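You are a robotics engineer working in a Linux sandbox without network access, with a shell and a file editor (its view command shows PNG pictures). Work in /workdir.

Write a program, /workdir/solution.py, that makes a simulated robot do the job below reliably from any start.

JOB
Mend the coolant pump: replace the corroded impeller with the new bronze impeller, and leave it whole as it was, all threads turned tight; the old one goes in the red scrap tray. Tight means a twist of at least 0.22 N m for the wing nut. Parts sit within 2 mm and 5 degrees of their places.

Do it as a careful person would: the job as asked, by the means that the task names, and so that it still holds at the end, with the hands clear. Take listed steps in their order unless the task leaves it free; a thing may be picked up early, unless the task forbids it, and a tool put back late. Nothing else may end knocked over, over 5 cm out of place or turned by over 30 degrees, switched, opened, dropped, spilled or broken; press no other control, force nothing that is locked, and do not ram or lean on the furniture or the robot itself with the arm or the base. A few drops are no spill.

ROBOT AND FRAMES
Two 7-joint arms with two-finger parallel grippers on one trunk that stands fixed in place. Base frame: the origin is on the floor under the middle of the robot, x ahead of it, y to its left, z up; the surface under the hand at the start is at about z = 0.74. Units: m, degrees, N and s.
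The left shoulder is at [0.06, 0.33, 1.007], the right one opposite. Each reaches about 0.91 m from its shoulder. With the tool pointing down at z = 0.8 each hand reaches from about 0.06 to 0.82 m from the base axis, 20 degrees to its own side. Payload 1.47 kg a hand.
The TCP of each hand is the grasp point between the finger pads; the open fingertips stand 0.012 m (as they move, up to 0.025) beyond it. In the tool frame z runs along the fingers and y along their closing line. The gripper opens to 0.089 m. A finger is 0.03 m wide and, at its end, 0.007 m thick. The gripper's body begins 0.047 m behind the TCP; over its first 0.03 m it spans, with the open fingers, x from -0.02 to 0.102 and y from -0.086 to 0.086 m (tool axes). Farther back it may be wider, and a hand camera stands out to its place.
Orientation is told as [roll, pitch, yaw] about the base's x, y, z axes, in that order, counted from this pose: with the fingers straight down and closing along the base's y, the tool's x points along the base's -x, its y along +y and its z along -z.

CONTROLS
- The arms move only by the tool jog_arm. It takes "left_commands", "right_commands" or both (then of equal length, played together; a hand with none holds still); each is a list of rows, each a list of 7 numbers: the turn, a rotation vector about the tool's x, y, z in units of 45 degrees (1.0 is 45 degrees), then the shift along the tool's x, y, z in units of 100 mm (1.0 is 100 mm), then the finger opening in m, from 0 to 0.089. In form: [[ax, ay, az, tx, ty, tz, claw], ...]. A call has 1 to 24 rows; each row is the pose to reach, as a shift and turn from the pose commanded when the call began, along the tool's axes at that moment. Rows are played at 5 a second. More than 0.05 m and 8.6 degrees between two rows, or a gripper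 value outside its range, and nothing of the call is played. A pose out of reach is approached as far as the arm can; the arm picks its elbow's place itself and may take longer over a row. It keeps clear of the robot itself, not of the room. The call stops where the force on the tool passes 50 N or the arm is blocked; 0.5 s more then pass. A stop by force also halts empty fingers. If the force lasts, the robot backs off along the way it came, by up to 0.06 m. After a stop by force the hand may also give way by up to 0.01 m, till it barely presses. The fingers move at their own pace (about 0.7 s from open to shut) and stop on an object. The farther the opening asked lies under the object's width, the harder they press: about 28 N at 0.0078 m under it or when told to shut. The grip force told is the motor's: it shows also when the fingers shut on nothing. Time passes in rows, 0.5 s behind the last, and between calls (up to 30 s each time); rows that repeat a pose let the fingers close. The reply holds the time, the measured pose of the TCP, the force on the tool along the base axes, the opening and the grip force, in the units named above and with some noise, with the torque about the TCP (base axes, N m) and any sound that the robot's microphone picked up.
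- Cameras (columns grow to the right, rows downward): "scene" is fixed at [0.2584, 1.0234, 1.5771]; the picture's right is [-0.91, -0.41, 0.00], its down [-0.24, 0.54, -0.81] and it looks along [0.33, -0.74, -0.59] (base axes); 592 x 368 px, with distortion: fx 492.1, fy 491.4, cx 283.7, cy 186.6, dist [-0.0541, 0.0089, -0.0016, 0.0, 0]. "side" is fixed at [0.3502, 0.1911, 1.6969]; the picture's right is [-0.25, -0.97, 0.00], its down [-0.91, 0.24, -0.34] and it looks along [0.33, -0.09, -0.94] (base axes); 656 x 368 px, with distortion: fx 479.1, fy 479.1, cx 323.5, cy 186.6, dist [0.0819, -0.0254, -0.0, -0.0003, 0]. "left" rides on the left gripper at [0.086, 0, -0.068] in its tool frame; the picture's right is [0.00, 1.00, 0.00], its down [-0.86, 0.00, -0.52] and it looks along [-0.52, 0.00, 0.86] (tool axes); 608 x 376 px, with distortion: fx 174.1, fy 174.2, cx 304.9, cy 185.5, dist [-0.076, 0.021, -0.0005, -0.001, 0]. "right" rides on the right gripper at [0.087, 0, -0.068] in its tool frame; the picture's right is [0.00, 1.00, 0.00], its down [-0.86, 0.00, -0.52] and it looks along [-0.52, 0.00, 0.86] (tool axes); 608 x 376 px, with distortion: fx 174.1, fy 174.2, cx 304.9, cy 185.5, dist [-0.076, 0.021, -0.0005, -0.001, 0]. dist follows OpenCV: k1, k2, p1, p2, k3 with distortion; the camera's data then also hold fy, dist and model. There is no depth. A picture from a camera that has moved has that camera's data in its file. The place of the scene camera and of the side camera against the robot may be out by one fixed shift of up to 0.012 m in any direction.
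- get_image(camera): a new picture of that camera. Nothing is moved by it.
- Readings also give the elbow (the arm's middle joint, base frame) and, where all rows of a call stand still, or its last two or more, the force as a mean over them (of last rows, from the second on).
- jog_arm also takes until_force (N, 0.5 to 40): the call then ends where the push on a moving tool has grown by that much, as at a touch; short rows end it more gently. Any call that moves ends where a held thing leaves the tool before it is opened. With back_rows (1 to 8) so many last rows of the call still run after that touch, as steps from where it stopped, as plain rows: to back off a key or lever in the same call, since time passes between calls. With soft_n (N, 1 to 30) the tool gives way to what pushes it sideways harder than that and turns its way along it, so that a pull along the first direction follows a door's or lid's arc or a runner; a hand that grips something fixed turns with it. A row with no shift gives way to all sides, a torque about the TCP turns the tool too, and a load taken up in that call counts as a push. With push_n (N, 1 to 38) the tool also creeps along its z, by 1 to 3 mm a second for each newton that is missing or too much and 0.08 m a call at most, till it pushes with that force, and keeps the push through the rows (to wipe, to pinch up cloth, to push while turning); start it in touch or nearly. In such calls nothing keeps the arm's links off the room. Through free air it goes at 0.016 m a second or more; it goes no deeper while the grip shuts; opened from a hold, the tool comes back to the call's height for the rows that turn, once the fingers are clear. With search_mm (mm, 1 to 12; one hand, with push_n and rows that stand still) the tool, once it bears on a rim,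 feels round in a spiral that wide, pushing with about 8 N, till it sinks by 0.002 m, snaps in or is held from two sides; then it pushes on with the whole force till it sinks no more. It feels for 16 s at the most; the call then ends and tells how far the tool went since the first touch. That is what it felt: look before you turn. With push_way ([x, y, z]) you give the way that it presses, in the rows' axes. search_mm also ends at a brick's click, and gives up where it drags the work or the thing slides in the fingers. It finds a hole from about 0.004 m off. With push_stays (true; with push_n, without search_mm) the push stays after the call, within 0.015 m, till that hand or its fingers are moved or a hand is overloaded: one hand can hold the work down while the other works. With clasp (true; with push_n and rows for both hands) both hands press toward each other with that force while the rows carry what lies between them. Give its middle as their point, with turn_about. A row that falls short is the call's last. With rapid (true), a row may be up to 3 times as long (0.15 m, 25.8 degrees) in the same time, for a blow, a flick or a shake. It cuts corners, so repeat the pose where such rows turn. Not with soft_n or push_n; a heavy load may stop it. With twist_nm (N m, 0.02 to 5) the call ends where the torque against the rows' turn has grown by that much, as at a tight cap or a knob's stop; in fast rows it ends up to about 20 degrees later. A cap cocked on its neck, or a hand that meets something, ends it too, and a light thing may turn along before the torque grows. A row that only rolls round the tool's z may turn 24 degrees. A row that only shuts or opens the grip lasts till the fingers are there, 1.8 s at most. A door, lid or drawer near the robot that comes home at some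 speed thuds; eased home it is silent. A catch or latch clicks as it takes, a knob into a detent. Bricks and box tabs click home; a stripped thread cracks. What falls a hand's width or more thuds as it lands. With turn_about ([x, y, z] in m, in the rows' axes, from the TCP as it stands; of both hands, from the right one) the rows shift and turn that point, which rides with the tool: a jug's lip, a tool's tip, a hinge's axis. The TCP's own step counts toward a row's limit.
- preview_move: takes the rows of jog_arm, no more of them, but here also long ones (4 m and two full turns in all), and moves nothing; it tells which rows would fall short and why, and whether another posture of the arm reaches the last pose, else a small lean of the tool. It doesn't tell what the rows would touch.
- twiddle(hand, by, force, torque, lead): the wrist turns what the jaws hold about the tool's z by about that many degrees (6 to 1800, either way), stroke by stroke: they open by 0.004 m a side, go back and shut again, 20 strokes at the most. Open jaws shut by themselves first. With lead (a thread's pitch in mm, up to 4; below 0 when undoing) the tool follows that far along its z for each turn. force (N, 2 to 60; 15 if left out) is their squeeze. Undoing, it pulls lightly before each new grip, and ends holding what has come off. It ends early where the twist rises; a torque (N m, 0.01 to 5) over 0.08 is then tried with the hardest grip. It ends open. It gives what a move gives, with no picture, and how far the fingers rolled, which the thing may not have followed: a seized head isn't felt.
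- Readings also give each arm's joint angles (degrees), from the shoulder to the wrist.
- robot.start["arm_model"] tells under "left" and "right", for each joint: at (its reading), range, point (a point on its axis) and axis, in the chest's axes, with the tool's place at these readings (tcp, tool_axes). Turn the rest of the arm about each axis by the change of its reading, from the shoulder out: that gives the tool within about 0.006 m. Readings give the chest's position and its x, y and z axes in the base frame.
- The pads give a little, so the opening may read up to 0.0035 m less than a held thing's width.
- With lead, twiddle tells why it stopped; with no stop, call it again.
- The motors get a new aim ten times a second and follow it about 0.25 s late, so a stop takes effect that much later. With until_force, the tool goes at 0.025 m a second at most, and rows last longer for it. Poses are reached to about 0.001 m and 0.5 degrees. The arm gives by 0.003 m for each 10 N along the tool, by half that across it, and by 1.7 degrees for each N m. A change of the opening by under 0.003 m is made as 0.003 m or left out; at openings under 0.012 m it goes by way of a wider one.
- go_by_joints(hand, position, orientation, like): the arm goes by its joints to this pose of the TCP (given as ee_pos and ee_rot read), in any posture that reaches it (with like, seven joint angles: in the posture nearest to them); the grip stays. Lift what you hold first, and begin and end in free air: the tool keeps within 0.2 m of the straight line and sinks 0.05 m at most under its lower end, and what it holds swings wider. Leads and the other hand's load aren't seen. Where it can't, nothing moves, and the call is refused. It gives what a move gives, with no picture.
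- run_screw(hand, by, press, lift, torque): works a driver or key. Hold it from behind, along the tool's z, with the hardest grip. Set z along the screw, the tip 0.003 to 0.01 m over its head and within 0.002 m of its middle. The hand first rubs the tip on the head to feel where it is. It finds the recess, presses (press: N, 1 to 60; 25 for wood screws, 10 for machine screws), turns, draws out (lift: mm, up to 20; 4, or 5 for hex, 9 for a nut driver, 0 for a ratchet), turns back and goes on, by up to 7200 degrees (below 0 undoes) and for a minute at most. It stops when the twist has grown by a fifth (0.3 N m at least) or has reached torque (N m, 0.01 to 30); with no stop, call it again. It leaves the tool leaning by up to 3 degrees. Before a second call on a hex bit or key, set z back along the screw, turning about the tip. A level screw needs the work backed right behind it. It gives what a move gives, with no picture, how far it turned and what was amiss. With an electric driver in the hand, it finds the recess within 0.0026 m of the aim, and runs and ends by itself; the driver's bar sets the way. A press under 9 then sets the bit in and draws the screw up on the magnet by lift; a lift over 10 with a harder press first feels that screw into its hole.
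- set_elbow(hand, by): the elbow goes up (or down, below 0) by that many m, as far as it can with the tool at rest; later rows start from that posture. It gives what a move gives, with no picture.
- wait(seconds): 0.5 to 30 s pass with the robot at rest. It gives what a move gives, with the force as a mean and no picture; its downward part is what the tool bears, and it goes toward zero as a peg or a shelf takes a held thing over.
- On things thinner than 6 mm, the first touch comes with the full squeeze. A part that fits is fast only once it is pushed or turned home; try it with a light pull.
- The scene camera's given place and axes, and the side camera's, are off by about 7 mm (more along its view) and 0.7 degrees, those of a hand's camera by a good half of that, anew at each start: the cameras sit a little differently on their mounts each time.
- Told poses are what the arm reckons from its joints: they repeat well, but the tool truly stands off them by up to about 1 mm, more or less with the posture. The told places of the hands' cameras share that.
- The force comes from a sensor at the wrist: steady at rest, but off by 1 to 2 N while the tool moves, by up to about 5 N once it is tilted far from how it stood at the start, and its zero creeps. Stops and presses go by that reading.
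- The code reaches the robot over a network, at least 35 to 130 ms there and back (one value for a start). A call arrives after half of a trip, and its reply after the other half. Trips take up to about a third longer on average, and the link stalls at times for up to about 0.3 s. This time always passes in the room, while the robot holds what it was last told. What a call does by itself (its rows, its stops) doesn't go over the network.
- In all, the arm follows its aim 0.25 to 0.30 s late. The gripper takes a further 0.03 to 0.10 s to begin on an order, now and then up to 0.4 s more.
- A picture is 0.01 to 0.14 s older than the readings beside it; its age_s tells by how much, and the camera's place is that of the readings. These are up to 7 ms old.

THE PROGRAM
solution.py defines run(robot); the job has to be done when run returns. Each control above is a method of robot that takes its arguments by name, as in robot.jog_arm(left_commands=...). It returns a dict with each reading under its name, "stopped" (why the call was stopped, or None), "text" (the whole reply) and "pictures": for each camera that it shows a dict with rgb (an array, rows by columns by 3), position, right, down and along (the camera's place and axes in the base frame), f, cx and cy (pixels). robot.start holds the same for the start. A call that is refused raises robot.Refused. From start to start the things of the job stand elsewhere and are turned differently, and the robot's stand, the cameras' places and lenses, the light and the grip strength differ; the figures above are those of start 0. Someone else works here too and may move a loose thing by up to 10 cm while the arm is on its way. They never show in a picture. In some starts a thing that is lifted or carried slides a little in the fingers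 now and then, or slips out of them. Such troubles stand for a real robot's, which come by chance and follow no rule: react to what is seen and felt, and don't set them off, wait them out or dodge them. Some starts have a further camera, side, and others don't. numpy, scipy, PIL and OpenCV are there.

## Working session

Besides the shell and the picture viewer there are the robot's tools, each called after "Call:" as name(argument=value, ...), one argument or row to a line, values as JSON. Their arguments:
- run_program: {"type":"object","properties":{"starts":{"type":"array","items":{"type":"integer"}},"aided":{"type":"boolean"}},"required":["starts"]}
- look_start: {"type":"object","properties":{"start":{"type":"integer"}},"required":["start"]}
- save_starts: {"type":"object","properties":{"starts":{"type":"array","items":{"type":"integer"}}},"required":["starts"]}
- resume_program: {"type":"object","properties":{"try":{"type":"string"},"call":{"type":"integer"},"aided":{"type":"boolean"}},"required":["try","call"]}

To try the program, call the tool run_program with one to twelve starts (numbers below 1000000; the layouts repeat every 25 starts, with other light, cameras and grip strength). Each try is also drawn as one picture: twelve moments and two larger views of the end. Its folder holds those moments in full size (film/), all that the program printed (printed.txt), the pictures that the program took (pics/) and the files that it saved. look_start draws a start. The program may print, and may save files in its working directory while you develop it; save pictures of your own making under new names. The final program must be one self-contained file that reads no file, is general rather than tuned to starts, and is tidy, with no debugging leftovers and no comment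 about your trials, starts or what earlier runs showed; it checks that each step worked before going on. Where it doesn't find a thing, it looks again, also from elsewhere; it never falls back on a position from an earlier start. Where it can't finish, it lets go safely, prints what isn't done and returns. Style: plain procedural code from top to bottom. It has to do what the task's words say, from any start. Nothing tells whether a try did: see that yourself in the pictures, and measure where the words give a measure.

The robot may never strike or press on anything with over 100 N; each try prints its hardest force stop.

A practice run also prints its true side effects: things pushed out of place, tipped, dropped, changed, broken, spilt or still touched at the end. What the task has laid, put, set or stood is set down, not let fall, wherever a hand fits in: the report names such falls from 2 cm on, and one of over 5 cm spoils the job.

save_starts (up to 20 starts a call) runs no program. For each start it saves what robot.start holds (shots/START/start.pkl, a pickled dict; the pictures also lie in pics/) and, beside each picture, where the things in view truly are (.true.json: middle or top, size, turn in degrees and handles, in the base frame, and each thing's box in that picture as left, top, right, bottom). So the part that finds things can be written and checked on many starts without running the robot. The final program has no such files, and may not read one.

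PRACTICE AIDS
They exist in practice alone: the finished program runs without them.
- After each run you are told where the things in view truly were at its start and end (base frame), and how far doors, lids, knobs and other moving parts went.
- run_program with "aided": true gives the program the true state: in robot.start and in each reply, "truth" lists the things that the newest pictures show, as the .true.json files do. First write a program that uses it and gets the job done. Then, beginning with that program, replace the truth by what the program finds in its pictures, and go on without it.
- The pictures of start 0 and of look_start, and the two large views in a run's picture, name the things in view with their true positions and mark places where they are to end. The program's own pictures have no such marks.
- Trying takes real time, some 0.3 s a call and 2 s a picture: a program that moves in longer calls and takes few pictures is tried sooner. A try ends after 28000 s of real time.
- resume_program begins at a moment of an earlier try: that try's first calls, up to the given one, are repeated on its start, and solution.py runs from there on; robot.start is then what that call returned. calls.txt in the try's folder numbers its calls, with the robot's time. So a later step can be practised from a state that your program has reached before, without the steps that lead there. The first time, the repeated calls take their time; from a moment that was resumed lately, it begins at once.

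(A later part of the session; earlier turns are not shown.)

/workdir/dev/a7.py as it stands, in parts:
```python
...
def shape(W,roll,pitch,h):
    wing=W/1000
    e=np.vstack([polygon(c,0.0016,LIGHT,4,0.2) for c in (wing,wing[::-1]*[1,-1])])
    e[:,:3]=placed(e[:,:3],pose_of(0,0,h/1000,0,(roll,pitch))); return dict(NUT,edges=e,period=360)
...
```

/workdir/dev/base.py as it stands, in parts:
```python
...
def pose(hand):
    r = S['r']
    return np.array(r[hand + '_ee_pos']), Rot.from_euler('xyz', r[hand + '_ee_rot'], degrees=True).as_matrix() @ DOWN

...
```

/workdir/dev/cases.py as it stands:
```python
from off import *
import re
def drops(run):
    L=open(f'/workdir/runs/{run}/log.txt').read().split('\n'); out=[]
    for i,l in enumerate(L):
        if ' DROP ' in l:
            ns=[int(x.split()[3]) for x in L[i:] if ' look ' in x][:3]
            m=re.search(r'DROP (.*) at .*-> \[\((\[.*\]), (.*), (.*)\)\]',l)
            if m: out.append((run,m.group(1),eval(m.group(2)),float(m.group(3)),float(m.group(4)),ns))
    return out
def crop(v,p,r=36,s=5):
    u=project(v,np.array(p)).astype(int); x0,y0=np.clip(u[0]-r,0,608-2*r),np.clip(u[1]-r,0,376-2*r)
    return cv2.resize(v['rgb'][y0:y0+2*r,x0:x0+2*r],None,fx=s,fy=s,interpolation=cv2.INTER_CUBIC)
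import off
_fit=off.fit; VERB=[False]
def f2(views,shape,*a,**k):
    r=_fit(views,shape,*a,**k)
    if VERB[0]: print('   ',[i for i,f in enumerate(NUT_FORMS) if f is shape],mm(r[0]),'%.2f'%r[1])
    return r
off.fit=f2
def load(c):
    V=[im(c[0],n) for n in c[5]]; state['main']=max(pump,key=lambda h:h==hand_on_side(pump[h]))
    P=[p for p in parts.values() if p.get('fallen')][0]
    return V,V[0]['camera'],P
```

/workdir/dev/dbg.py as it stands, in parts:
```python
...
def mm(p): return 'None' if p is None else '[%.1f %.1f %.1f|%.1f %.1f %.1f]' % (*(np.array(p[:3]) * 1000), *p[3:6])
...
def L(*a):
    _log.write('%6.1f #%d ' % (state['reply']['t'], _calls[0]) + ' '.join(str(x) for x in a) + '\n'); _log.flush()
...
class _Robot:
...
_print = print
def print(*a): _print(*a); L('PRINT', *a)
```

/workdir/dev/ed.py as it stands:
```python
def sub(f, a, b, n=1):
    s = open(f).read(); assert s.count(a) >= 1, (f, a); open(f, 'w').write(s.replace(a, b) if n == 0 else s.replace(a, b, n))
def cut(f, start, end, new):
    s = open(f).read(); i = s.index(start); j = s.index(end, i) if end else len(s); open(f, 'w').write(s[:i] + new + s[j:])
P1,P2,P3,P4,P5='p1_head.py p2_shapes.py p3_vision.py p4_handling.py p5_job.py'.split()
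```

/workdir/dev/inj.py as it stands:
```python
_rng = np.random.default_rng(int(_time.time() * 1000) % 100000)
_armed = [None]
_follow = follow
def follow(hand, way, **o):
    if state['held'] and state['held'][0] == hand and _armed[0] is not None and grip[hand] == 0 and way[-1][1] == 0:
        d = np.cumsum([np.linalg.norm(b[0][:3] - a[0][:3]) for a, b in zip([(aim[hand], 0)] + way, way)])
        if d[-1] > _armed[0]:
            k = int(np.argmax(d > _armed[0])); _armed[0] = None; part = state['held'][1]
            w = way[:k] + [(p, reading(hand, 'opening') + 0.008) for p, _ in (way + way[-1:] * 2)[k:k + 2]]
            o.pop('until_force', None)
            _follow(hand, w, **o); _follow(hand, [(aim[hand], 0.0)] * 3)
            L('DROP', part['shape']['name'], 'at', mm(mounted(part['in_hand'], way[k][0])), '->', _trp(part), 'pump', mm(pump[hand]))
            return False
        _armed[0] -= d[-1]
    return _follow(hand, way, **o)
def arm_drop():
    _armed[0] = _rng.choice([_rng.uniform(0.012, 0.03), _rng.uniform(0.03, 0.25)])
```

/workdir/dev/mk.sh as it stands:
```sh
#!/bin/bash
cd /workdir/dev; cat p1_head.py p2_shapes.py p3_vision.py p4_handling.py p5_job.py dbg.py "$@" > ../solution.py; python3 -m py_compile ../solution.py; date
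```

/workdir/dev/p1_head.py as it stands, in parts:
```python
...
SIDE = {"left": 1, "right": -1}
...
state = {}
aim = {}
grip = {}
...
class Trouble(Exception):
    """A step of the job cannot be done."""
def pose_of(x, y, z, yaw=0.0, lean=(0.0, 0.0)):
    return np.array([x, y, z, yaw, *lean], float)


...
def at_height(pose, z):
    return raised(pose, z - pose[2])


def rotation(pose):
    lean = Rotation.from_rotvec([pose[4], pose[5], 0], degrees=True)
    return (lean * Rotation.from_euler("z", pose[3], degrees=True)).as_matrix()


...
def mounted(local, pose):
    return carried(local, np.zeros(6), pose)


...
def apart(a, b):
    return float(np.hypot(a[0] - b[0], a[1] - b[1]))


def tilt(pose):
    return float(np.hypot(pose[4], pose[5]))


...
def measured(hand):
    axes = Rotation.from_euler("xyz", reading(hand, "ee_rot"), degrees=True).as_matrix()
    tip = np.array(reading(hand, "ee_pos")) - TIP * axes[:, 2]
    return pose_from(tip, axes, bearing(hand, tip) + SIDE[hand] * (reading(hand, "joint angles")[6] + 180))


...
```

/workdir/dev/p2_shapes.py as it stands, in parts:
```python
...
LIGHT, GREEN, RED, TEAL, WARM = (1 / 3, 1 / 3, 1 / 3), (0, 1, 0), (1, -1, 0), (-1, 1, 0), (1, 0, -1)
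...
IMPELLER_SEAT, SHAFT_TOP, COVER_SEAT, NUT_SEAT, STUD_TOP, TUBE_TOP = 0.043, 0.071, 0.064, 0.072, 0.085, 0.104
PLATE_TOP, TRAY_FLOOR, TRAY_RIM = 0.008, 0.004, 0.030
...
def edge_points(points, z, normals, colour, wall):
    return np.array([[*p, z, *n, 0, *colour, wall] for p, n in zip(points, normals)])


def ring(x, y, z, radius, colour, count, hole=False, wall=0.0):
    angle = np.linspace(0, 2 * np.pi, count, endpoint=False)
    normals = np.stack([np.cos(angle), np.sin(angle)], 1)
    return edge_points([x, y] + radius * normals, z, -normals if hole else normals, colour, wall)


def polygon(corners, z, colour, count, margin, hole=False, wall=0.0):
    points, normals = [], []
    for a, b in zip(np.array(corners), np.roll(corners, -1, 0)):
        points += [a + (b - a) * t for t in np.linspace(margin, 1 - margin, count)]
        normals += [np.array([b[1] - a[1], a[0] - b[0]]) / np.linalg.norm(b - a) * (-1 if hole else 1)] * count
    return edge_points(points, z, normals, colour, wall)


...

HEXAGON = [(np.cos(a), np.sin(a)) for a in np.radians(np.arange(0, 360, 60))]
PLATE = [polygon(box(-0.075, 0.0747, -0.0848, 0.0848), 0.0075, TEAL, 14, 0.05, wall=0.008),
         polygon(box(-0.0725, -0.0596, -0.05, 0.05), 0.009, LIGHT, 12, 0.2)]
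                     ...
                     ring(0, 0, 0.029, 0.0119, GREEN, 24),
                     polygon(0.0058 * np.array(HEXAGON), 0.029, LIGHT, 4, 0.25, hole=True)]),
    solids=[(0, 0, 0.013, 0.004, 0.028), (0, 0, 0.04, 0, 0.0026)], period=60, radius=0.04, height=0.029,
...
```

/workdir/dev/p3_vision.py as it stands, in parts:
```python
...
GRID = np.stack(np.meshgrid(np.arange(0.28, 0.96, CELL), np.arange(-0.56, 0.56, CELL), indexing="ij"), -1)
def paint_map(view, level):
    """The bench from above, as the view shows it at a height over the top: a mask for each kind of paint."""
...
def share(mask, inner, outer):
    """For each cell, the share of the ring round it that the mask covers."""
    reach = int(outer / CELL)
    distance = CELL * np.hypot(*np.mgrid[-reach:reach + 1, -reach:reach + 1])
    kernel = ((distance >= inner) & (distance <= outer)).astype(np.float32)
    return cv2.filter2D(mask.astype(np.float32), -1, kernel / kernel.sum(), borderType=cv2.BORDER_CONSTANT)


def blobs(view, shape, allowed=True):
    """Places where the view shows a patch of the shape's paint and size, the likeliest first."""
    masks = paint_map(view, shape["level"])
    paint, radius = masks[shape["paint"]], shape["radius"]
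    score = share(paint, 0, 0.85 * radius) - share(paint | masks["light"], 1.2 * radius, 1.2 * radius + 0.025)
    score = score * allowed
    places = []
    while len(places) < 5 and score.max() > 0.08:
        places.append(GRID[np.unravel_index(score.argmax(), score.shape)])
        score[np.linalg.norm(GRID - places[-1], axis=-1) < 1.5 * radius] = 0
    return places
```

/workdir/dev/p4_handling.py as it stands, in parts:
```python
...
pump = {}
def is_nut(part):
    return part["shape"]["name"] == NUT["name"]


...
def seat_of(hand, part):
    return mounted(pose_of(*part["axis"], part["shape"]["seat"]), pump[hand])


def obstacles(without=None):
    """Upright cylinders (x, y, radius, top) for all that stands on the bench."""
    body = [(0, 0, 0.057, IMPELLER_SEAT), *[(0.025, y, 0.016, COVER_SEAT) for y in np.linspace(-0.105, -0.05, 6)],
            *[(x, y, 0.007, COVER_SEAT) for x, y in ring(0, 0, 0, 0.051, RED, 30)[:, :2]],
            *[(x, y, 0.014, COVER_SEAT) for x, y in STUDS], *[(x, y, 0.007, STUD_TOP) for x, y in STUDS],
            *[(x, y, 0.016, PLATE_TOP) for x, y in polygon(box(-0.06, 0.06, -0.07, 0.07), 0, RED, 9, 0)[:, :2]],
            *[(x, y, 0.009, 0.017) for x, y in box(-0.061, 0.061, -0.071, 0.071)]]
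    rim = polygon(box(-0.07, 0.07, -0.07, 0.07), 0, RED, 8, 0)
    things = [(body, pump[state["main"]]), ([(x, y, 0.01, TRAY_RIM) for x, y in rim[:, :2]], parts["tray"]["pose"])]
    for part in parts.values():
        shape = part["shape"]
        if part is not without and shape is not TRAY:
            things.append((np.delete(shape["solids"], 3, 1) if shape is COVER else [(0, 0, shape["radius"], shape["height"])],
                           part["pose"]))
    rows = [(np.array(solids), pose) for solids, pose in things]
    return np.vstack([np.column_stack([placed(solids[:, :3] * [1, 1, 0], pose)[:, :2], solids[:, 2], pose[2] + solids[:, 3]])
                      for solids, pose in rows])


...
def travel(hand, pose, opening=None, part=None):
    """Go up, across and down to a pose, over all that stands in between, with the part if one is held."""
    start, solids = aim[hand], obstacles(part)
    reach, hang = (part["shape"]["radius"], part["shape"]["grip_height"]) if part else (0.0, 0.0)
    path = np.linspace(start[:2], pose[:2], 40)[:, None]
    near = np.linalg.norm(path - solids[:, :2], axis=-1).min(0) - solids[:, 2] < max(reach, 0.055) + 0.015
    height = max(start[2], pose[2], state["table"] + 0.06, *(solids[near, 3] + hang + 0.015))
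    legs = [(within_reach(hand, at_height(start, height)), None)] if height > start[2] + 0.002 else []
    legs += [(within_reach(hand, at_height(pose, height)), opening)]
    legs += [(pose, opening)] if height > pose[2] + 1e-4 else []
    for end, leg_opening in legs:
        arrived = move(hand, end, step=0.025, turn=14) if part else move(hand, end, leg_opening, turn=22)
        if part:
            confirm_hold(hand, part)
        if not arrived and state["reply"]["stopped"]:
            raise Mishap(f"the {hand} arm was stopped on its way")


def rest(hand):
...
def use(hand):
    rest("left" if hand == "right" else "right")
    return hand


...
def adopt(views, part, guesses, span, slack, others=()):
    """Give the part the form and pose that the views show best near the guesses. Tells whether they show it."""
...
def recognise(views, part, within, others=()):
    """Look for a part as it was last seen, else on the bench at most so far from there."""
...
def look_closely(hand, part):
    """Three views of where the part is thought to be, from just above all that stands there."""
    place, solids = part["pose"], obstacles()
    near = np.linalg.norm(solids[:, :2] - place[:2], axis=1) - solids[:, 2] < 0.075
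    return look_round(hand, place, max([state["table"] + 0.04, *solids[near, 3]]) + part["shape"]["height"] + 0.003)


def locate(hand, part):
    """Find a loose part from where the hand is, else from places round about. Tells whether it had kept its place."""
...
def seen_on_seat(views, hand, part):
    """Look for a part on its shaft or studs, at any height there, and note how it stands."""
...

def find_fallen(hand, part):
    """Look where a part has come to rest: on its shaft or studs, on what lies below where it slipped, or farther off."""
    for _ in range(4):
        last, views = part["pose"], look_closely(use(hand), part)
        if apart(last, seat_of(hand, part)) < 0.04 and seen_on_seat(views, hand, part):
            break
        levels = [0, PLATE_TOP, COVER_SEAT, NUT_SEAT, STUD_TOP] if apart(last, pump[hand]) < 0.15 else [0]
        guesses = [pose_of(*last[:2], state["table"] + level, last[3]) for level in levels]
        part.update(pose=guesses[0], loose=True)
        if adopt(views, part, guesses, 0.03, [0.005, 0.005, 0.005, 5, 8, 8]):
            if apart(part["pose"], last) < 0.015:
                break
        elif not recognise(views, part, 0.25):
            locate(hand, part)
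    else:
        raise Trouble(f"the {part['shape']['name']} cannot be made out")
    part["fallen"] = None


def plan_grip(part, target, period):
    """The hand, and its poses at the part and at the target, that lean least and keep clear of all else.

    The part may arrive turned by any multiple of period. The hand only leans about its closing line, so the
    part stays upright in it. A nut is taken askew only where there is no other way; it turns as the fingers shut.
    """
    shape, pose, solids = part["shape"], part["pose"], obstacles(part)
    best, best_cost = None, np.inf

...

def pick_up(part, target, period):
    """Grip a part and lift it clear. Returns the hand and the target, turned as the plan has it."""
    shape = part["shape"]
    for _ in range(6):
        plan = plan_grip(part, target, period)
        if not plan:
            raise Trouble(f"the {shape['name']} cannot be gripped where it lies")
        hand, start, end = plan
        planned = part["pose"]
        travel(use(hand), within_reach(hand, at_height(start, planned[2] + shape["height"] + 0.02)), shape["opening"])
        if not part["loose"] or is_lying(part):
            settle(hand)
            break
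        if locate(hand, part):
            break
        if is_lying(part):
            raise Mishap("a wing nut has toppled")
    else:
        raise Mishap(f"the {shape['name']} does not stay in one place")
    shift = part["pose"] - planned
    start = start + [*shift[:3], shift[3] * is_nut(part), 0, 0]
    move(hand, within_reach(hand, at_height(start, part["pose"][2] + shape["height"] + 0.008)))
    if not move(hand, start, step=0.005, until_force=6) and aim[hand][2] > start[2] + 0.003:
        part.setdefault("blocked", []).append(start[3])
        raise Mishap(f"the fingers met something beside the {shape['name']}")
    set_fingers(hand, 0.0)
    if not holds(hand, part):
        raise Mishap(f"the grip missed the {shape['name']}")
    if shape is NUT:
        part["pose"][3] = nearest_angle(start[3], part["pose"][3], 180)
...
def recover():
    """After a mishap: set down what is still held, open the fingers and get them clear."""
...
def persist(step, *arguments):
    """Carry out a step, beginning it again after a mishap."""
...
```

View /workdir/v/a.png

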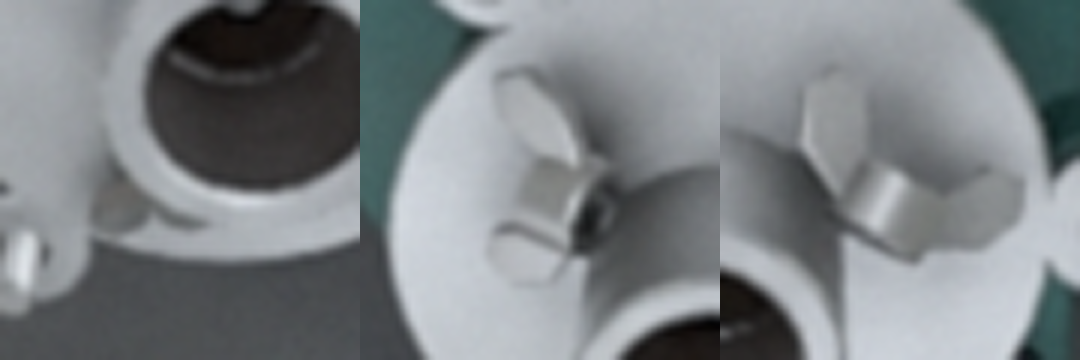

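```bash
cd /workdir/dev; cat > /tmp/edit.py <<'E'
exec(open('ed.py').read())
cut(P3,'def blobs(',None,'''def patch_map(view, shape, level):
    """For each cell, how much the view shows a patch of the shape's paint and size there."""
    masks = paint_map(view, level)
    paint, radius = masks[shape["paint"]], shape["radius"]
    return share(paint, 0, 0.85 * radius) - share(paint | masks["light"], 1.2 * radius, 1.2 * radius + 0.025)


def blobs(view, shape, allowed=True):
    """Places on the bench where the view shows such a patch, the likeliest first."""
    score, places = patch_map(view, shape, shape["level"]) * allowed, []
    while len(places) < 5 and score.max() > 0.08:
        places.append(GRID[np.unravel_index(score.argmax(), score.shape)])
        score[np.linalg.norm(GRID - places[-1], axis=-1) < 1.5 * shape["radius"]] = 0
    return places


def leaning_guesses(views, shape, near):
    """Poses that lean every way, round the point in space near a pose at which the views agree on a patch."""
    levels, allowed = np.arange(0.004, 0.1, 0.006), np.linalg.norm(GRID - near[:2], axis=-1) < 0.15
    scores = [allowed * sum(patch_map(view, shape, level) for view in views) for level in levels]
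    level, row, column = np.unravel_index(np.argmax(scores), np.shape(scores))
    middles = [pose_of(*GRID[row, column], state["table"] + levels[level], near[3], by * direction)
               for by, count in ((0, 1), (15, 6), (30, 10), (45, 12)) for direction in directions(count)]
    return [mounted(pose_of(0, 0, -shape["level"]), middle) for middle in middles]
''')
cut(P2,'def ring(','def polygon(','''def directions(count):
    angle = np.linspace(0, 2 * np.pi, count, endpoint=False)
    return np.stack([np.cos(angle), np.sin(angle)], 1)


def ring(x, y, z, radius, colour, count, hole=False, wall=0.0):
    normals = directions(count)
    return edge_points([x, y] + radius * normals, z, -normals if hole else normals, colour, wall)


''')
sub(P2,'HEXAGON = [(np.cos(a), np.sin(a)) for a in np.radians(np.arange(0, 360, 60))]\n','')
sub(P2,'0.0058 * np.array(HEXAGON)','0.0058 * directions(6)')
sub(P4,'ring(0, 0, 0, 0.051, RED, 30)[:, :2]','0.051 * directions(30)')
cut(P4,'def find_fallen(','def plan_grip(','''def seen_tumbled(views, hand, part):
    """Look for a part round where it fell, also leaning or on top of other things, and note how it lies."""
    last, slack = part["pose"], [0.008, 0.008, 0.008, 5, 8, 8]
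    if not is_nut(part):
        return adopt(views, part, leaning_guesses(views, part["shape"], last), 0.012, slack)
    levels = [0, PLATE_TOP, NUT_SEAT] if apart(last, pump[hand]) < 0.15 else [0]
    return adopt(views, part, [at_height(last, state["table"] + level) for level in levels], 0.03, slack)


def find_fallen(hand, part):
    """Look where a part has come to rest, until a view from right above it bears that out."""
    for _ in range(5):
        last, views = part["pose"], look_closely(use(hand), part)
        part.update(pose=pose_of(*last[:2], state["table"], last[3]), loose=True)
        if apart(last, seat_of(hand, part)) < 0.09 and seen_on_seat(views, hand, part) or seen_tumbled(views, hand, part):
            if apart(part["pose"], last) < 0.015:
                part["fallen"] = None
                return
        elif not recognise(views, part, 0.25):
            locate(hand, part)
    raise Trouble(f"the {part['shape']['name']} cannot be made out")


''')
sub(P4,'''def pick_up(''','''def drawn_back(pose, part, gap):
    """The pose of a hand, shifted along the part's axis until the fingertips stand a gap over its top."""
    axis = rotation(part["pose"])[:, 2]
    return pose + [*(part["shape"]["height"] + gap - (pose[:3] - part["pose"][:3]) @ axis) * axis, 0, 0, 0]


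def pick_up(''')
sub(P4,'at_height(start, planned[2] + shape["height"] + 0.02)','drawn_back(start, part, 0.02)')
sub(P4,'at_height(start, part["pose"][2] + shape["height"] + 0.008)','drawn_back(start, part, 0.008)')
sub(P4,'''    reach, hang = (part["shape"]["radius"], part["shape"]["grip_height"]) if part else (0.0, 0.0)
''','''    reach = part["shape"]["radius"] if part else 0.0
    hang = part["shape"]["grip_height"] + reach * np.sin(np.radians(tilt(part["pose"]))) if part else 0.0
''')
E
python3 /tmp/edit.py; cat > /tmp/v.py <<'E'
import sys; sys.path.insert(0,'/workdir/dev')
from cases import *
for s in range(25):
  for run in glob.glob(f'/workdir/runs/028_start{s}'):
    for c in drops(run.split('/')[-1]):
        if len(c[5])<3: continue
        V,h,P=load(c); sh=P['shape']; t0=time.time(); last=P['pose']
        how='seat' if apart(last, seat_of(h, P)) < 0.09 and seen_on_seat(V,h,P) else 'tumbled' if seen_tumbled(V,h,P) else 'rec' if recognise(V,P,0.25) else None
        print(c[:5],how,mm(P['pose']),'%.1f'%(time.time()-t0))
E
python3 /tmp/v.py
```

```text
('028_start1', 'cover', [0.635, 0.198, 0.816], -85.0, 30.0) tumbled [629.2 189.0 796.8|7.9 -26.7 -14.3] 9.1
('028_start2', 'corroded impeller', [0.7, -0.112, 0.763], -132.0, 13.0) tumbled [695.6 -111.3 747.6|-41.9 6.1 11.9] 4.3
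('028_start3', 'corroded impeller', [0.601, -0.192, 0.758], -63.0, 151.0) None [681.0 -208.3 739.8|-4.2 0.4 -0.0] 6.0
('028_start8', 'wing nut', [0.473, 0.134, 0.75], -168.0, 0.0) tumbled [473.2 134.4 740.4|2351.8 0.0 0.0] 14.8
('028_start8', 'corroded impeller', [0.626, 0.0, 0.817], -90.0, 5.0) tumbled [626.2 1.8 803.0|0.7 5.0 -0.4] 4.3Traceback (most recent call last):
  File "/tmp/v.py", line 7, in <module>
    V,h,P=load(c); sh=P['shape']; t0=time.time(); last=P['pose']
          ~~~~^^^
  File "/workdir/dev/cases.py", line 23, in load
    P=[p for p in parts.values() if p.get('fallen')][0]
      ~~~~~~~~~~~~~~~~~~~~~~~~~~~~~~~~~~~~~~~~~~~~~~^^^
IndexError: list index out of range
```

```bash
cd /workdir/dev; cat > e20.py <<'E'
# repeated drops of cover and impeller
def arm_drop(): _armed[0] = _rng.uniform(0.02, 0.16)
def _go(step, *a, drop=True):
    if drop: arm_drop()
    persist(step, *a); _armed[0] = None
    L('DONE', step.__name__, a); _print('done', step.__name__, a)
def run(robot):
    state['truth'] = robot.start.get('truth') or []
    robot = _Robot(robot)
    state.update(robot=robot, reply=robot.start, table=0.74, held=None, stopped=set(SIDE))
    for hand in SIDE: aim[hand], grip[hand] = measured(hand), 0.089
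    try:
        persist(survey)
        for n in range(3): persist(remove_nut, n)
        _go(park, 'cover'); _go(fit_into_pump, 'cover', 360); _go(park, 'cover')
        _go(scrap_old_impeller); _go(fit_into_pump, 'new', 60); _go(park, 'new'); _go(fit_into_pump, 'new', 60)
        _go(fit_into_pump, 'cover', 360)
    except Trouble as t: print('TROUBLE', t)
    recover()
    for hand in SIDE: rest(hand)
E
./mk.sh inj.py e20.py
```

```text
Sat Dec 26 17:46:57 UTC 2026
```

Call:
run_program(
  starts=[0,1,2,3,4,5,6,7,8,9,10,11],
  aided=true,
)

```text
start 0: the program ran to its end; ended at 1059 s after 633 calls; force stops 0; side effects: none; picture: runs/029_start0/film.png
truly, at the start (base frame, m): bronze impeller middle [0.712, 0.372, 0.754], turned -107.0 degrees; pump cover middle [0.671, 0.13, 0.824], turned -90.0 degrees; wing nut middle [0.726, 0.13, 0.822], turned -90.0 degrees; wing nut middle [0.627, 0.187, 0.822], turned -90.0 degrees; wing nut middle [0.627, 0.073, 0.822], turned -90.0 degrees; corroded impeller middle [0.66, 0.13, 0.797], turned -90.0 degrees; scrap top [0.677, -0.083, 0.744], turned -102.0 degrees
truly, at the end (base frame, m): bronze impeller middle [0.66, 0.13, 0.797], turned 30.0 degrees; pump cover middle [0.672, 0.13, 0.824], turned -90.0 degrees; wing nut middle [0.515, 0.159, 0.75], turned -161.0 degrees; wing nut middle [0.456, 0.068, 0.75], turned 176.0 degrees; wing nut middle [0.535, 0.239, 0.75], turned -152.0 degrees; corroded impeller middle [0.677, -0.083, 0.758], turned 36.0 degrees; scrap top [0.677, -0.083, 0.744], turned -102.0 degrees
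the cover slipped out of the fingers; trying again
done park ('cover',)
the cover slipped out of the fingers; trying again
done fit_into_pump ('cover', 360)
the cover slipped out of the fingers; trying again
done park ('cover',)
the corroded impeller slipped out of the fingers; trying again
done scrap_old_impeller ()
the bronze impeller slipped out of the fingers; trying again
done fit_into_pump ('new', 60)
the bronze impeller slipped out of the fingers; trying again
the bronze impeller slipped out of the fingers; trying again
done park ('new',)
the bronze impeller slipped out of the fingers; trying again
the bronze impeller slipped out of the fingers; trying again
the bronze impeller slipped out of the fingers; trying again
done fit_into_pump ('new', 60)
the cover slipped out of the fingers; trying again
done fit_into_pump ('cover', 360)

start 1: the program ran to its end; ended at 503 s after 211 calls; force stops 0; side effects: none; picture: runs/029_start1/film.png
truly, at the start (base frame, m): bronze impeller middle [0.637, 0.302, 0.754], turned -11.0 degrees; pump cover middle [0.671, 0.13, 0.824], turned -90.0 degrees; wing nut middle [0.726, 0.13, 0.822], turned -90.0 degrees; wing nut middle [0.627, 0.187, 0.822], turned -90.0 degrees; wing nut middle [0.627, 0.073, 0.822], turned -90.0 degrees; corroded impeller middle [0.66, 0.13, 0.797], turned -90.0 degrees; scrap top [0.589, -0.033, 0.744], turned -83.0 degrees; red scrap tray middle [0.589, -0.033, 0.755], turned -83.0 degrees
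truly, at the end (base frame, m): bronze impeller middle [0.637, 0.302, 0.754], turned -11.0 degrees; pump cover middle [0.664, 0.176, 0.835], turned -86.0 degrees; wing nut middle [0.515, 0.162, 0.75], turned -159.0 degrees; wing nut middle [0.54, 0.247, 0.75], turned -152.0 degrees; wing nut middle [0.479, 0.091, 0.75], turned -172.0 degrees; corroded impeller middle [0.66, 0.13, 0.797], turned -90.0 degrees; scrap top [0.589, -0.033, 0.744], turned -83.0 degrees
the cover slipped out of the fingers; trying again
TROUBLE the cover is nowhere to be seen

start 2: the program ran to its end; ended at 772 s after 454 calls; force stops 0; side effects: none; picture: runs/029_start2/film.png
truly, at the start (base frame, m): bronze impeller middle [0.612, 0.16, 0.754], turned -44.0 degrees; pump cover middle [0.622, -0.02, 0.824], turned -90.0 degrees; wing nut middle [0.676, -0.02, 0.822], turned -90.0 degrees; wing nut middle [0.577, 0.037, 0.822], turned -90.0 degrees; wing nut middle [0.577, -0.077, 0.822], turned -90.0 degrees; corroded impeller middle [0.61, -0.02, 0.797], turned -90.0 degrees; scrap top [0.71, -0.244, 0.744], turned -96.0 degrees; red scrap tray middle [0.71, -0.244, 0.755], turned -96.0 degrees
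truly, at the end (base frame, m): bronze impeller middle [0.444, 0.028, 0.754], turned 157.0 degrees; pump cover middle [0.518, -0.2, 0.76], turned -50.0 degrees; wing nut middle [0.421, 0.018, 0.75], turned 156.0 degrees; wing nut middle [0.466, -0.068, 0.75], turned 178.0 degrees; wing nut middle [0.49, 0.097, 0.75], turned -172.0 degrees; corroded impeller middle [0.712, -0.245, 0.758], turned -87.0 degrees; scrap top [0.71, -0.244, 0.744], turned -96.0 degrees
the cover slipped out of the fingers; trying again
done park ('cover',)
the cover slipped out of the fingers; trying again
done fit_into_pump ('cover', 360)
the cover slipped out of the fingers; trying again
done park ('cover',)
the corroded impeller slipped out of the fingers; trying again
done scrap_old_impeller ()
the bronze impeller slipped out of the fingers; trying again
done fit_into_pump ('new', 60)
the bronze impeller slipped out of the fingers; trying again
TROUBLE the bronze impeller is nowhere to be seen

start 3: the program ran to its end; ended at 937 s after 554 calls; force stops 0; side effects: none; picture: runs/029_start3/film.png
truly, at the start (base frame, m): bronze impeller middle [0.527, 0.133, 0.754], turned -95.0 degrees; pump cover middle [0.672, -0.07, 0.824], turned -90.0 degrees; wing nut middle [0.726, -0.07, 0.822], turned -90.0 degrees; wing nut middle [0.627, -0.013, 0.822], turned -90.0 degrees; wing nut middle [0.627, -0.127, 0.822], turned -90.0 degrees; corroded impeller middle [0.66, -0.07, 0.797], turned -90.0 degrees; scrap top [0.688, -0.251, 0.744], turned -95.0 degrees
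truly, at the end (base frame, m): bronze impeller middle [0.66, -0.07, 0.797], turned -90.0 degrees; pump cover middle [0.671, -0.069, 0.824], turned -90.0 degrees; wing nut middle [0.516, -0.035, 0.75], turned -176.0 degrees; wing nut middle [0.5, -0.113, 0.75], turned 177.0 degrees; wing nut middle [0.476, -0.234, 0.75], turned -94.0 degrees; corroded impeller middle [0.691, -0.251, 0.758], turned -116.0 degrees; scrap top [0.689, -0.251, 0.744], turned -95.0 degrees
the cover slipped out of the fingers; trying again
done park ('cover',)
the cover slipped out of the fingers; trying again
done fit_into_pump ('cover', 360)
the cover slipped out of the fingers; trying again
done park ('cover',)
the corroded impeller slipped out of the fingers; trying again
done scrap_old_impeller ()
the bronze impeller slipped out of the fingers; trying again
done fit_into_pump ('new', 60)
the bronze impeller slipped out of the fingers; trying again
done park ('new',)
the bronze impeller slipped out of the fingers; trying again
done fit_into_pump ('new', 60)
the cover slipped out of the fingers; trying again
done fit_into_pump ('cover', 360)

start 4: the program ran to its end; ended at 584 s after 296 calls; force stops 0; side effects: none; picture: runs/029_start4/film.png
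truly, at the start (base frame, m): bronze impeller middle [0.737, -0.015, 0.754], turned -109.0 degrees; pump cover middle [0.622, -0.07, 0.824], turned -90.0 degrees; wing nut middle [0.676, -0.07, 0.822], turned -90.0 degrees; wing nut middle [0.577, -0.013, 0.822], turned -90.0 degrees; wing nut middle [0.577, -0.127, 0.822], turned -90.0 degrees; corroded impeller middle [0.61, -0.07, 0.797], turned -90.0 degrees; scrap top [0.638, -0.288, 0.744], turned -114.0 degrees; red scrap tray middle [0.638, -0.288, 0.755], turned -114.0 degrees
truly, at the end (base frame, m): bronze impeller middle [0.737, -0.015, 0.754], turned -109.0 degrees; pump cover middle [0.541, -0.137, 0.807], turned -85.0 degrees; wing nut middle [0.465, -0.044, 0.75], turned -177.0 degrees; wing nut middle [0.463, -0.13, 0.75], turned 111.0 degrees; wing nut middle [0.489, 0.044, 0.75], turned -167.0 degrees; corroded impeller middle [0.61, -0.07, 0.797], turned -90.0 degrees; scrap top [0.638, -0.288, 0.744], turned -114.0 degrees
the cover slipped out of the fingers; trying again
done park ('cover',)
the cover slipped out of the fingers; trying again
done fit_into_pump ('cover', 360)
the cover slipped out of the fingers; trying again
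TROUBLE the cover is nowhere to be seen

start 5: the program ran to its end; ended at 522 s after 221 calls; force stops 0; side effects: none; picture: runs/029_start5/film.png
truly, at the start (base frame, m): bronze impeller middle [0.706, 0.14, 0.754], turned -150.0 degrees; pump cover middle [0.672, -0.02, 0.824], turned -90.0 degrees; wing nut middle [0.726, -0.02, 0.822], turned -90.0 degrees; wing nut middle [0.627, 0.037, 0.822], turned -90.0 degrees; wing nut middle [0.627, -0.077, 0.822], turned -90.0 degrees; corroded impeller middle [0.66, -0.02, 0.797], turned -90.0 degrees; scrap top [0.681, -0.258, 0.744], turned -78.0 degrees
truly, at the end (base frame, m): bronze impeller middle [0.706, 0.14, 0.754], turned -150.0 degrees; pump cover middle [0.65, 0.012, 0.84], turned -101.0 degrees; wing nut middle [0.513, -0.035, 0.75], turned 179.0 degrees; wing nut middle [0.521, 0.049, 0.75], turned -175.0 degrees; wing nut middle [0.529, -0.12, 0.75], turned 177.0 degrees; corroded impeller middle [0.66, -0.02, 0.797], turned -90.0 degrees; scrap top [0.681, -0.258, 0.744], turned -78.0 degrees
the cover slipped out of the fingers; trying again
TROUBLE the cover is nowhere to be seen

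start 6: the program ran to its end; ended at 488 s after 212 calls; force stops 0; side effects: none; picture: runs/029_start6/film.png
truly, at the start (base frame, m): bronze impeller middle [0.725, -0.04, 0.754], turned -110.0 degrees; pump cover middle [0.622, -0.02, 0.824], turned -90.0 degrees; wing nut middle [0.676, -0.02, 0.822], turned -90.0 degrees; wing nut middle [0.577, 0.037, 0.822], turned -90.0 degrees; wing nut middle [0.577, -0.077, 0.822], turned -90.0 degrees; corroded impeller middle [0.61, -0.02, 0.797], turned -90.0 degrees; scrap top [0.612, -0.251, 0.744], turned -101.0 degrees; red scrap tray middle [0.612, -0.251, 0.755], turned -101.0 degrees
truly, at the end (base frame, m): bronze impeller middle [0.725, -0.04, 0.754], turned -110.0 degrees; pump cover middle [0.511, -0.069, 0.792], turned -83.0 degrees; wing nut middle [0.465, 0.008, 0.75], turned -173.0 degrees; wing nut middle [0.452, -0.079, 0.751], turned 171.0 degrees; wing nut middle [0.492, 0.099, 0.75], turned -171.0 degrees; corroded impeller middle [0.61, -0.02, 0.797], turned -90.0 degrees; scrap top [0.612, -0.251, 0.744], turned -101.0 degrees; red scrap tray middle [0.612, -0.251, 0.755], turned -101.0 degrees
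the cover slipped out of the fingers; trying again
TROUBLE the cover is nowhere to be seen

start 7: the program ran to its end; ended at 905 s after 548 calls; force stops 0; side effects: none; picture: runs/029_start7/film.png
truly, at the start (base frame, m): bronze impeller middle [0.68, 0.21, 0.754], turned -72.0 degrees; pump cover middle [0.621, 0.08, 0.824], turned -90.0 degrees; wing nut middle [0.676, 0.08, 0.822], turned -90.0 degrees; wing nut middle [0.577, 0.137, 0.822], turned -90.0 degrees; wing nut middle [0.577, 0.023, 0.822], turned -90.0 degrees; corroded impeller middle [0.61, 0.08, 0.797], turned -90.0 degrees; scrap top [0.607, -0.238, 0.744], turned -67.0 degrees; red scrap tray middle [0.607, -0.238, 0.755], turned -67.0 degrees
truly, at the end (base frame, m): bronze impeller middle [0.61, 0.08, 0.797], turned -90.0 degrees; pump cover middle [0.621, 0.08, 0.824], turned -89.0 degrees; wing nut middle [0.465, 0.052, 0.75], turned 179.0 degrees; wing nut middle [0.473, 0.136, 0.75], turned -169.0 degrees; wing nut middle [0.489, -0.036, 0.75], turned 172.0 degrees; corroded impeller middle [0.608, -0.238, 0.758], turned -117.0 degrees; scrap top [0.607, -0.238, 0.744], turned -67.0 degrees; red scrap tray middle [0.607, -0.238, 0.755], turned -67.0 degrees
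the cover slipped out of the fingers; trying again
done park ('cover',)
the cover slipped out of the fingers; trying again
the cover slipped out of the fingers; trying again
done fit_into_pump ('cover', 360)
the cover slipped out of the fingers; trying again
done park ('cover',)
the corroded impeller slipped out of the fingers; trying again
done scrap_old_impeller ()
the bronze impeller slipped out of the fingers; trying again
done fit_into_pump ('new', 60)
the bronze impeller slipped out of the fingers; trying again
done park ('new',)
the bronze impeller slipped out of the fingers; trying again
done fit_into_pump ('new', 60)
the cover slipped out of the fingers; trying again
done fit_into_pump ('cover', 360)

start 8: the program ran to its end; ended at 497 s after 211 calls; force stops 0; side effects: none; picture: runs/029_start8/film.png
truly, at the start (base frame, m): bronze impeller middle [0.423, 0.23, 0.754], turned 29.0 degrees; pump cover middle [0.621, 0.08, 0.824], turned -90.0 degrees; wing nut middle [0.676, 0.08, 0.822], turned -90.0 degrees; wing nut middle [0.577, 0.137, 0.822], turned -90.0 degrees; wing nut middle [0.577, 0.023, 0.822], turned -90.0 degrees; corroded impeller middle [0.61, 0.08, 0.797], turned -90.0 degrees; scrap top [0.64, -0.2, 0.744], turned -81.0 degrees; red scrap tray middle [0.64, -0.2, 0.755], turned -81.0 degrees
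truly, at the end (base frame, m): bronze impeller middle [0.423, 0.23, 0.754], turned 29.0 degrees; pump cover middle [0.603, 0.04, 0.84], turned -87.0 degrees; wing nut middle [0.464, 0.055, 0.75], turned 180.0 degrees; wing nut middle [0.471, 0.135, 0.75], turned -168.0 degrees; wing nut middle [0.484, -0.028, 0.75], turned 173.0 degrees; corroded impeller middle [0.61, 0.08, 0.797], turned -90.0 degrees; scrap top [0.64, -0.2, 0.744], turned -81.0 degrees
the cover slipped out of the fingers; trying again
TROUBLE the cover is nowhere to be seen

start 9: the program ran to its end; ended at 491 s after 211 calls; force stops 0; side effects: none; picture: runs/029_start9/film.png
truly, at the start (base frame, m): bronze impeller middle [0.59, 0.204, 0.754], turned -75.0 degrees; pump cover middle [0.621, 0.03, 0.824], turned -90.0 degrees; wing nut middle [0.676, 0.03, 0.822], turned -90.0 degrees; wing nut middle [0.577, 0.087, 0.822], turned -90.0 degrees; wing nut middle [0.577, -0.027, 0.822], turned -90.0 degrees; corroded impeller middle [0.61, 0.03, 0.797], turned -90.0 degrees; scrap top [0.651, -0.287, 0.744], turned -79.0 degrees; red scrap tray middle [0.651, -0.287, 0.755], turned -79.0 degrees
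truly, at the end (base frame, m): bronze impeller middle [0.59, 0.204, 0.754], turned -75.0 degrees; pump cover middle [0.582, -0.031, 0.819], turned -64.0 degrees; wing nut middle [0.464, 0.056, 0.75], turned -172.0 degrees; wing nut middle [0.464, -0.024, 0.75], turned 177.0 degrees; wing nut middle [0.484, 0.14, 0.75], turned -171.0 degrees; corroded impeller middle [0.61, 0.03, 0.797], turned -90.0 degrees; scrap top [0.651, -0.287, 0.744], turned -79.0 degrees
the cover slipped out of the fingers; trying again
TROUBLE the cover is nowhere to be seen

start 10: the program ran to its end; ended at 958 s after 553 calls; force stops 0; side effects: none; picture: runs/029_start10/film.png
truly, at the start (base frame, m): bronze impeller middle [0.595, 0.103, 0.754], turned 59.0 degrees; pump cover middle [0.621, -0.07, 0.824], turned -90.0 degrees; wing nut middle [0.676, -0.07, 0.822], turned -90.0 degrees; wing nut middle [0.577, -0.013, 0.822], turned -90.0 degrees; wing nut middle [0.577, -0.127, 0.822], turned -90.0 degrees; corroded impeller middle [0.61, -0.07, 0.797], turned -90.0 degrees; scrap top [0.601, -0.283, 0.744], turned -62.0 degrees; red scrap tray middle [0.601, -0.283, 0.755], turned -62.0 degrees
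truly, at the end (base frame, m): bronze impeller middle [0.61, -0.07, 0.797], turned -91.0 degrees; pump cover middle [0.622, -0.07, 0.824], turned -90.0 degrees; wing nut middle [0.464, -0.092, 0.75], turned 175.0 degrees; wing nut middle [0.471, -0.011, 0.75], turned -177.0 degrees; wing nut middle [0.48, -0.172, 0.75], turned 163.0 degrees; corroded impeller middle [0.601, -0.284, 0.758], turned -153.0 degrees; scrap top [0.601, -0.283, 0.744], turned -62.0 degrees; red scrap tray middle [0.601, -0.283, 0.755], turned -62.0 degrees
the cover slipped out of the fingers; trying again
done park ('cover',)
the cover slipped out of the fingers; trying again
done fit_into_pump ('cover', 360)
the cover slipped out of the fingers; trying again
done park ('cover',)
the corroded impeller slipped out of the fingers; trying again
done scrap_old_impeller ()
the bronze impeller slipped out of the fingers; trying again
done fit_into_pump ('new', 60)
the bronze impeller slipped out of the fingers; trying again
done park ('new',)
the bronze impeller slipped out of the fingers; trying again
done fit_into_pump ('new', 60)
the cover slipped out of the fingers; trying again
done fit_into_pump ('cover', 360)

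start 11: the program ran to its end; ended at 514 s after 244 calls; force stops 0; side effects: none; picture: runs/029_start11/film.png
truly, at the start (base frame, m): bronze impeller middle [0.71, 0.232, 0.754], turned 53.0 degrees; pump cover middle [0.621, 0.08, 0.824], turned -90.0 degrees; wing nut middle [0.676, 0.08, 0.822], turned -90.0 degrees; wing nut middle [0.577, 0.137, 0.822], turned -90.0 degrees; wing nut middle [0.577, 0.023, 0.822], turned -90.0 degrees; corroded impeller middle [0.61, 0.08, 0.797], turned -90.0 degrees; scrap top [0.534, -0.203, 0.744], turned -105.0 degrees; red scrap tray middle [0.534, -0.203, 0.755], turned -105.0 degrees
truly, at the end (base frame, m): bronze impeller middle [0.71, 0.232, 0.754], turned 53.0 degrees; pump cover middle [0.587, 0.127, 0.827], turned -99.0 degrees; wing nut middle [0.465, 0.053, 0.75], turned 180.0 degrees; wing nut middle [0.472, 0.137, 0.75], turned -169.0 degrees; wing nut middle [0.493, -0.04, 0.75], turned 173.0 degrees; corroded impeller middle [0.61, 0.08, 0.797], turned -90.0 degrees; scrap top [0.534, -0.203, 0.744], turned -105.0 degrees; red scrap tray middle [0.534, -0.203, 0.755], turned -105.0 degrees
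the cover slipped out of the fingers; trying again
the cover slipped out of the fingers; trying again
TROUBLE the cover is nowhere to be seen
```

```bash
cd /workdir/dev; cat > /tmp/v.py <<'E'
import sys; sys.path.insert(0,'/workdir/dev')
from cases import *
rows=[]
for s in (1,4,5,6,8,9,11,2):
    c=drops(f'029_start{s}')[-1]
    V,h,P=load(c); sh=P['shape']; last=P['pose']
    g=leaning_guesses(V,sh,last)[0]
    print(c[:5],c[5],'last',mm(last),'mid',mm(g), 'hand z', V[0]['hand'][2])
    rows.append(np.hstack([cv2.resize(v['rgb'],None,fx=0.5,fy=0.5,interpolation=cv2.INTER_AREA) for v in V]))
cv2.imwrite('/workdir/v/a.png',np.hstack([np.vstack(rows[:4]),np.vstack(rows[4:])])[...,::-1])
E
python3 /tmp/v.py
```

```text
('029_start1', 'cover', [0.654, 0.177, 0.838], -87.0, 16.0) [12, 13, 14] last [622.5 191.1 739.5|7.5 0.1 0.1] mid [632.0 176.0 795.5|7.5 0.0 0.0] hand z 0.8674000380771678
('029_start4', 'cover', [0.541, -0.137, 0.807], -85.0, 59.0) [24, 25, 26] last [530.9 -159.3 739.3|-10.1 -0.0 -0.1] mid [564.0 -116.0 765.3|-10.1 0.0 0.0] hand z 0.8671000380771678
('029_start5', 'cover', [0.647, 0.014, 0.843], -102.0, 8.0) [12, 13, 14] last [606.0 29.0 739.0|5.3 -0.1 0.0] mid [632.0 24.0 807.0|5.3 0.0 0.0] hand z 0.8678000380771679
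('029_start6', 'cover', [0.511, -0.069, 0.792], -83.0, 32.0) [12, 13, 14] last [505.3 -125.4 740.1|-5.8 0.0 0.0] mid [520.0 -60.0 742.1|-5.8 0.0 0.0] hand z 0.8471
('029_start8', 'cover', [0.602, 0.039, 0.84], -87.0, 10.0) [12, 13, 14] last [567.7 24.6 740.4|-5.1 0.1 -0.1] mid [584.0 36.0 802.4|-5.1 0.0 0.0] hand z 0.8684
('029_start9', 'cover', [0.582, -0.031, 0.819], -64.0, 31.0) [12, 13, 14] last [568.1 -29.1 740.1|-6.4 0.0 -0.1] mid [584.0 -12.0 772.1|-6.4 0.0 0.0] hand z 0.8678000761542777
('029_start11', 'cover', [0.621, 0.08, 0.824], -90.0, 0.0) [12, 13, 14] last [584.4 119.7 738.8|4.2 0.1 -0.1] mid [600.0 76.0 776.8|4.2 0.0 0.0] hand z 0.8670000380771679
('029_start2', 'bronze impeller', [0.444, 0.028, 0.754], 157.0, 180.0) [47, 48, 49] last [507.2 26.2 738.8|20.0 0.2 -0.0] mid [456.0 12.0 732.8|20.0 0.0 0.0] hand z 0.8566000761542777
```

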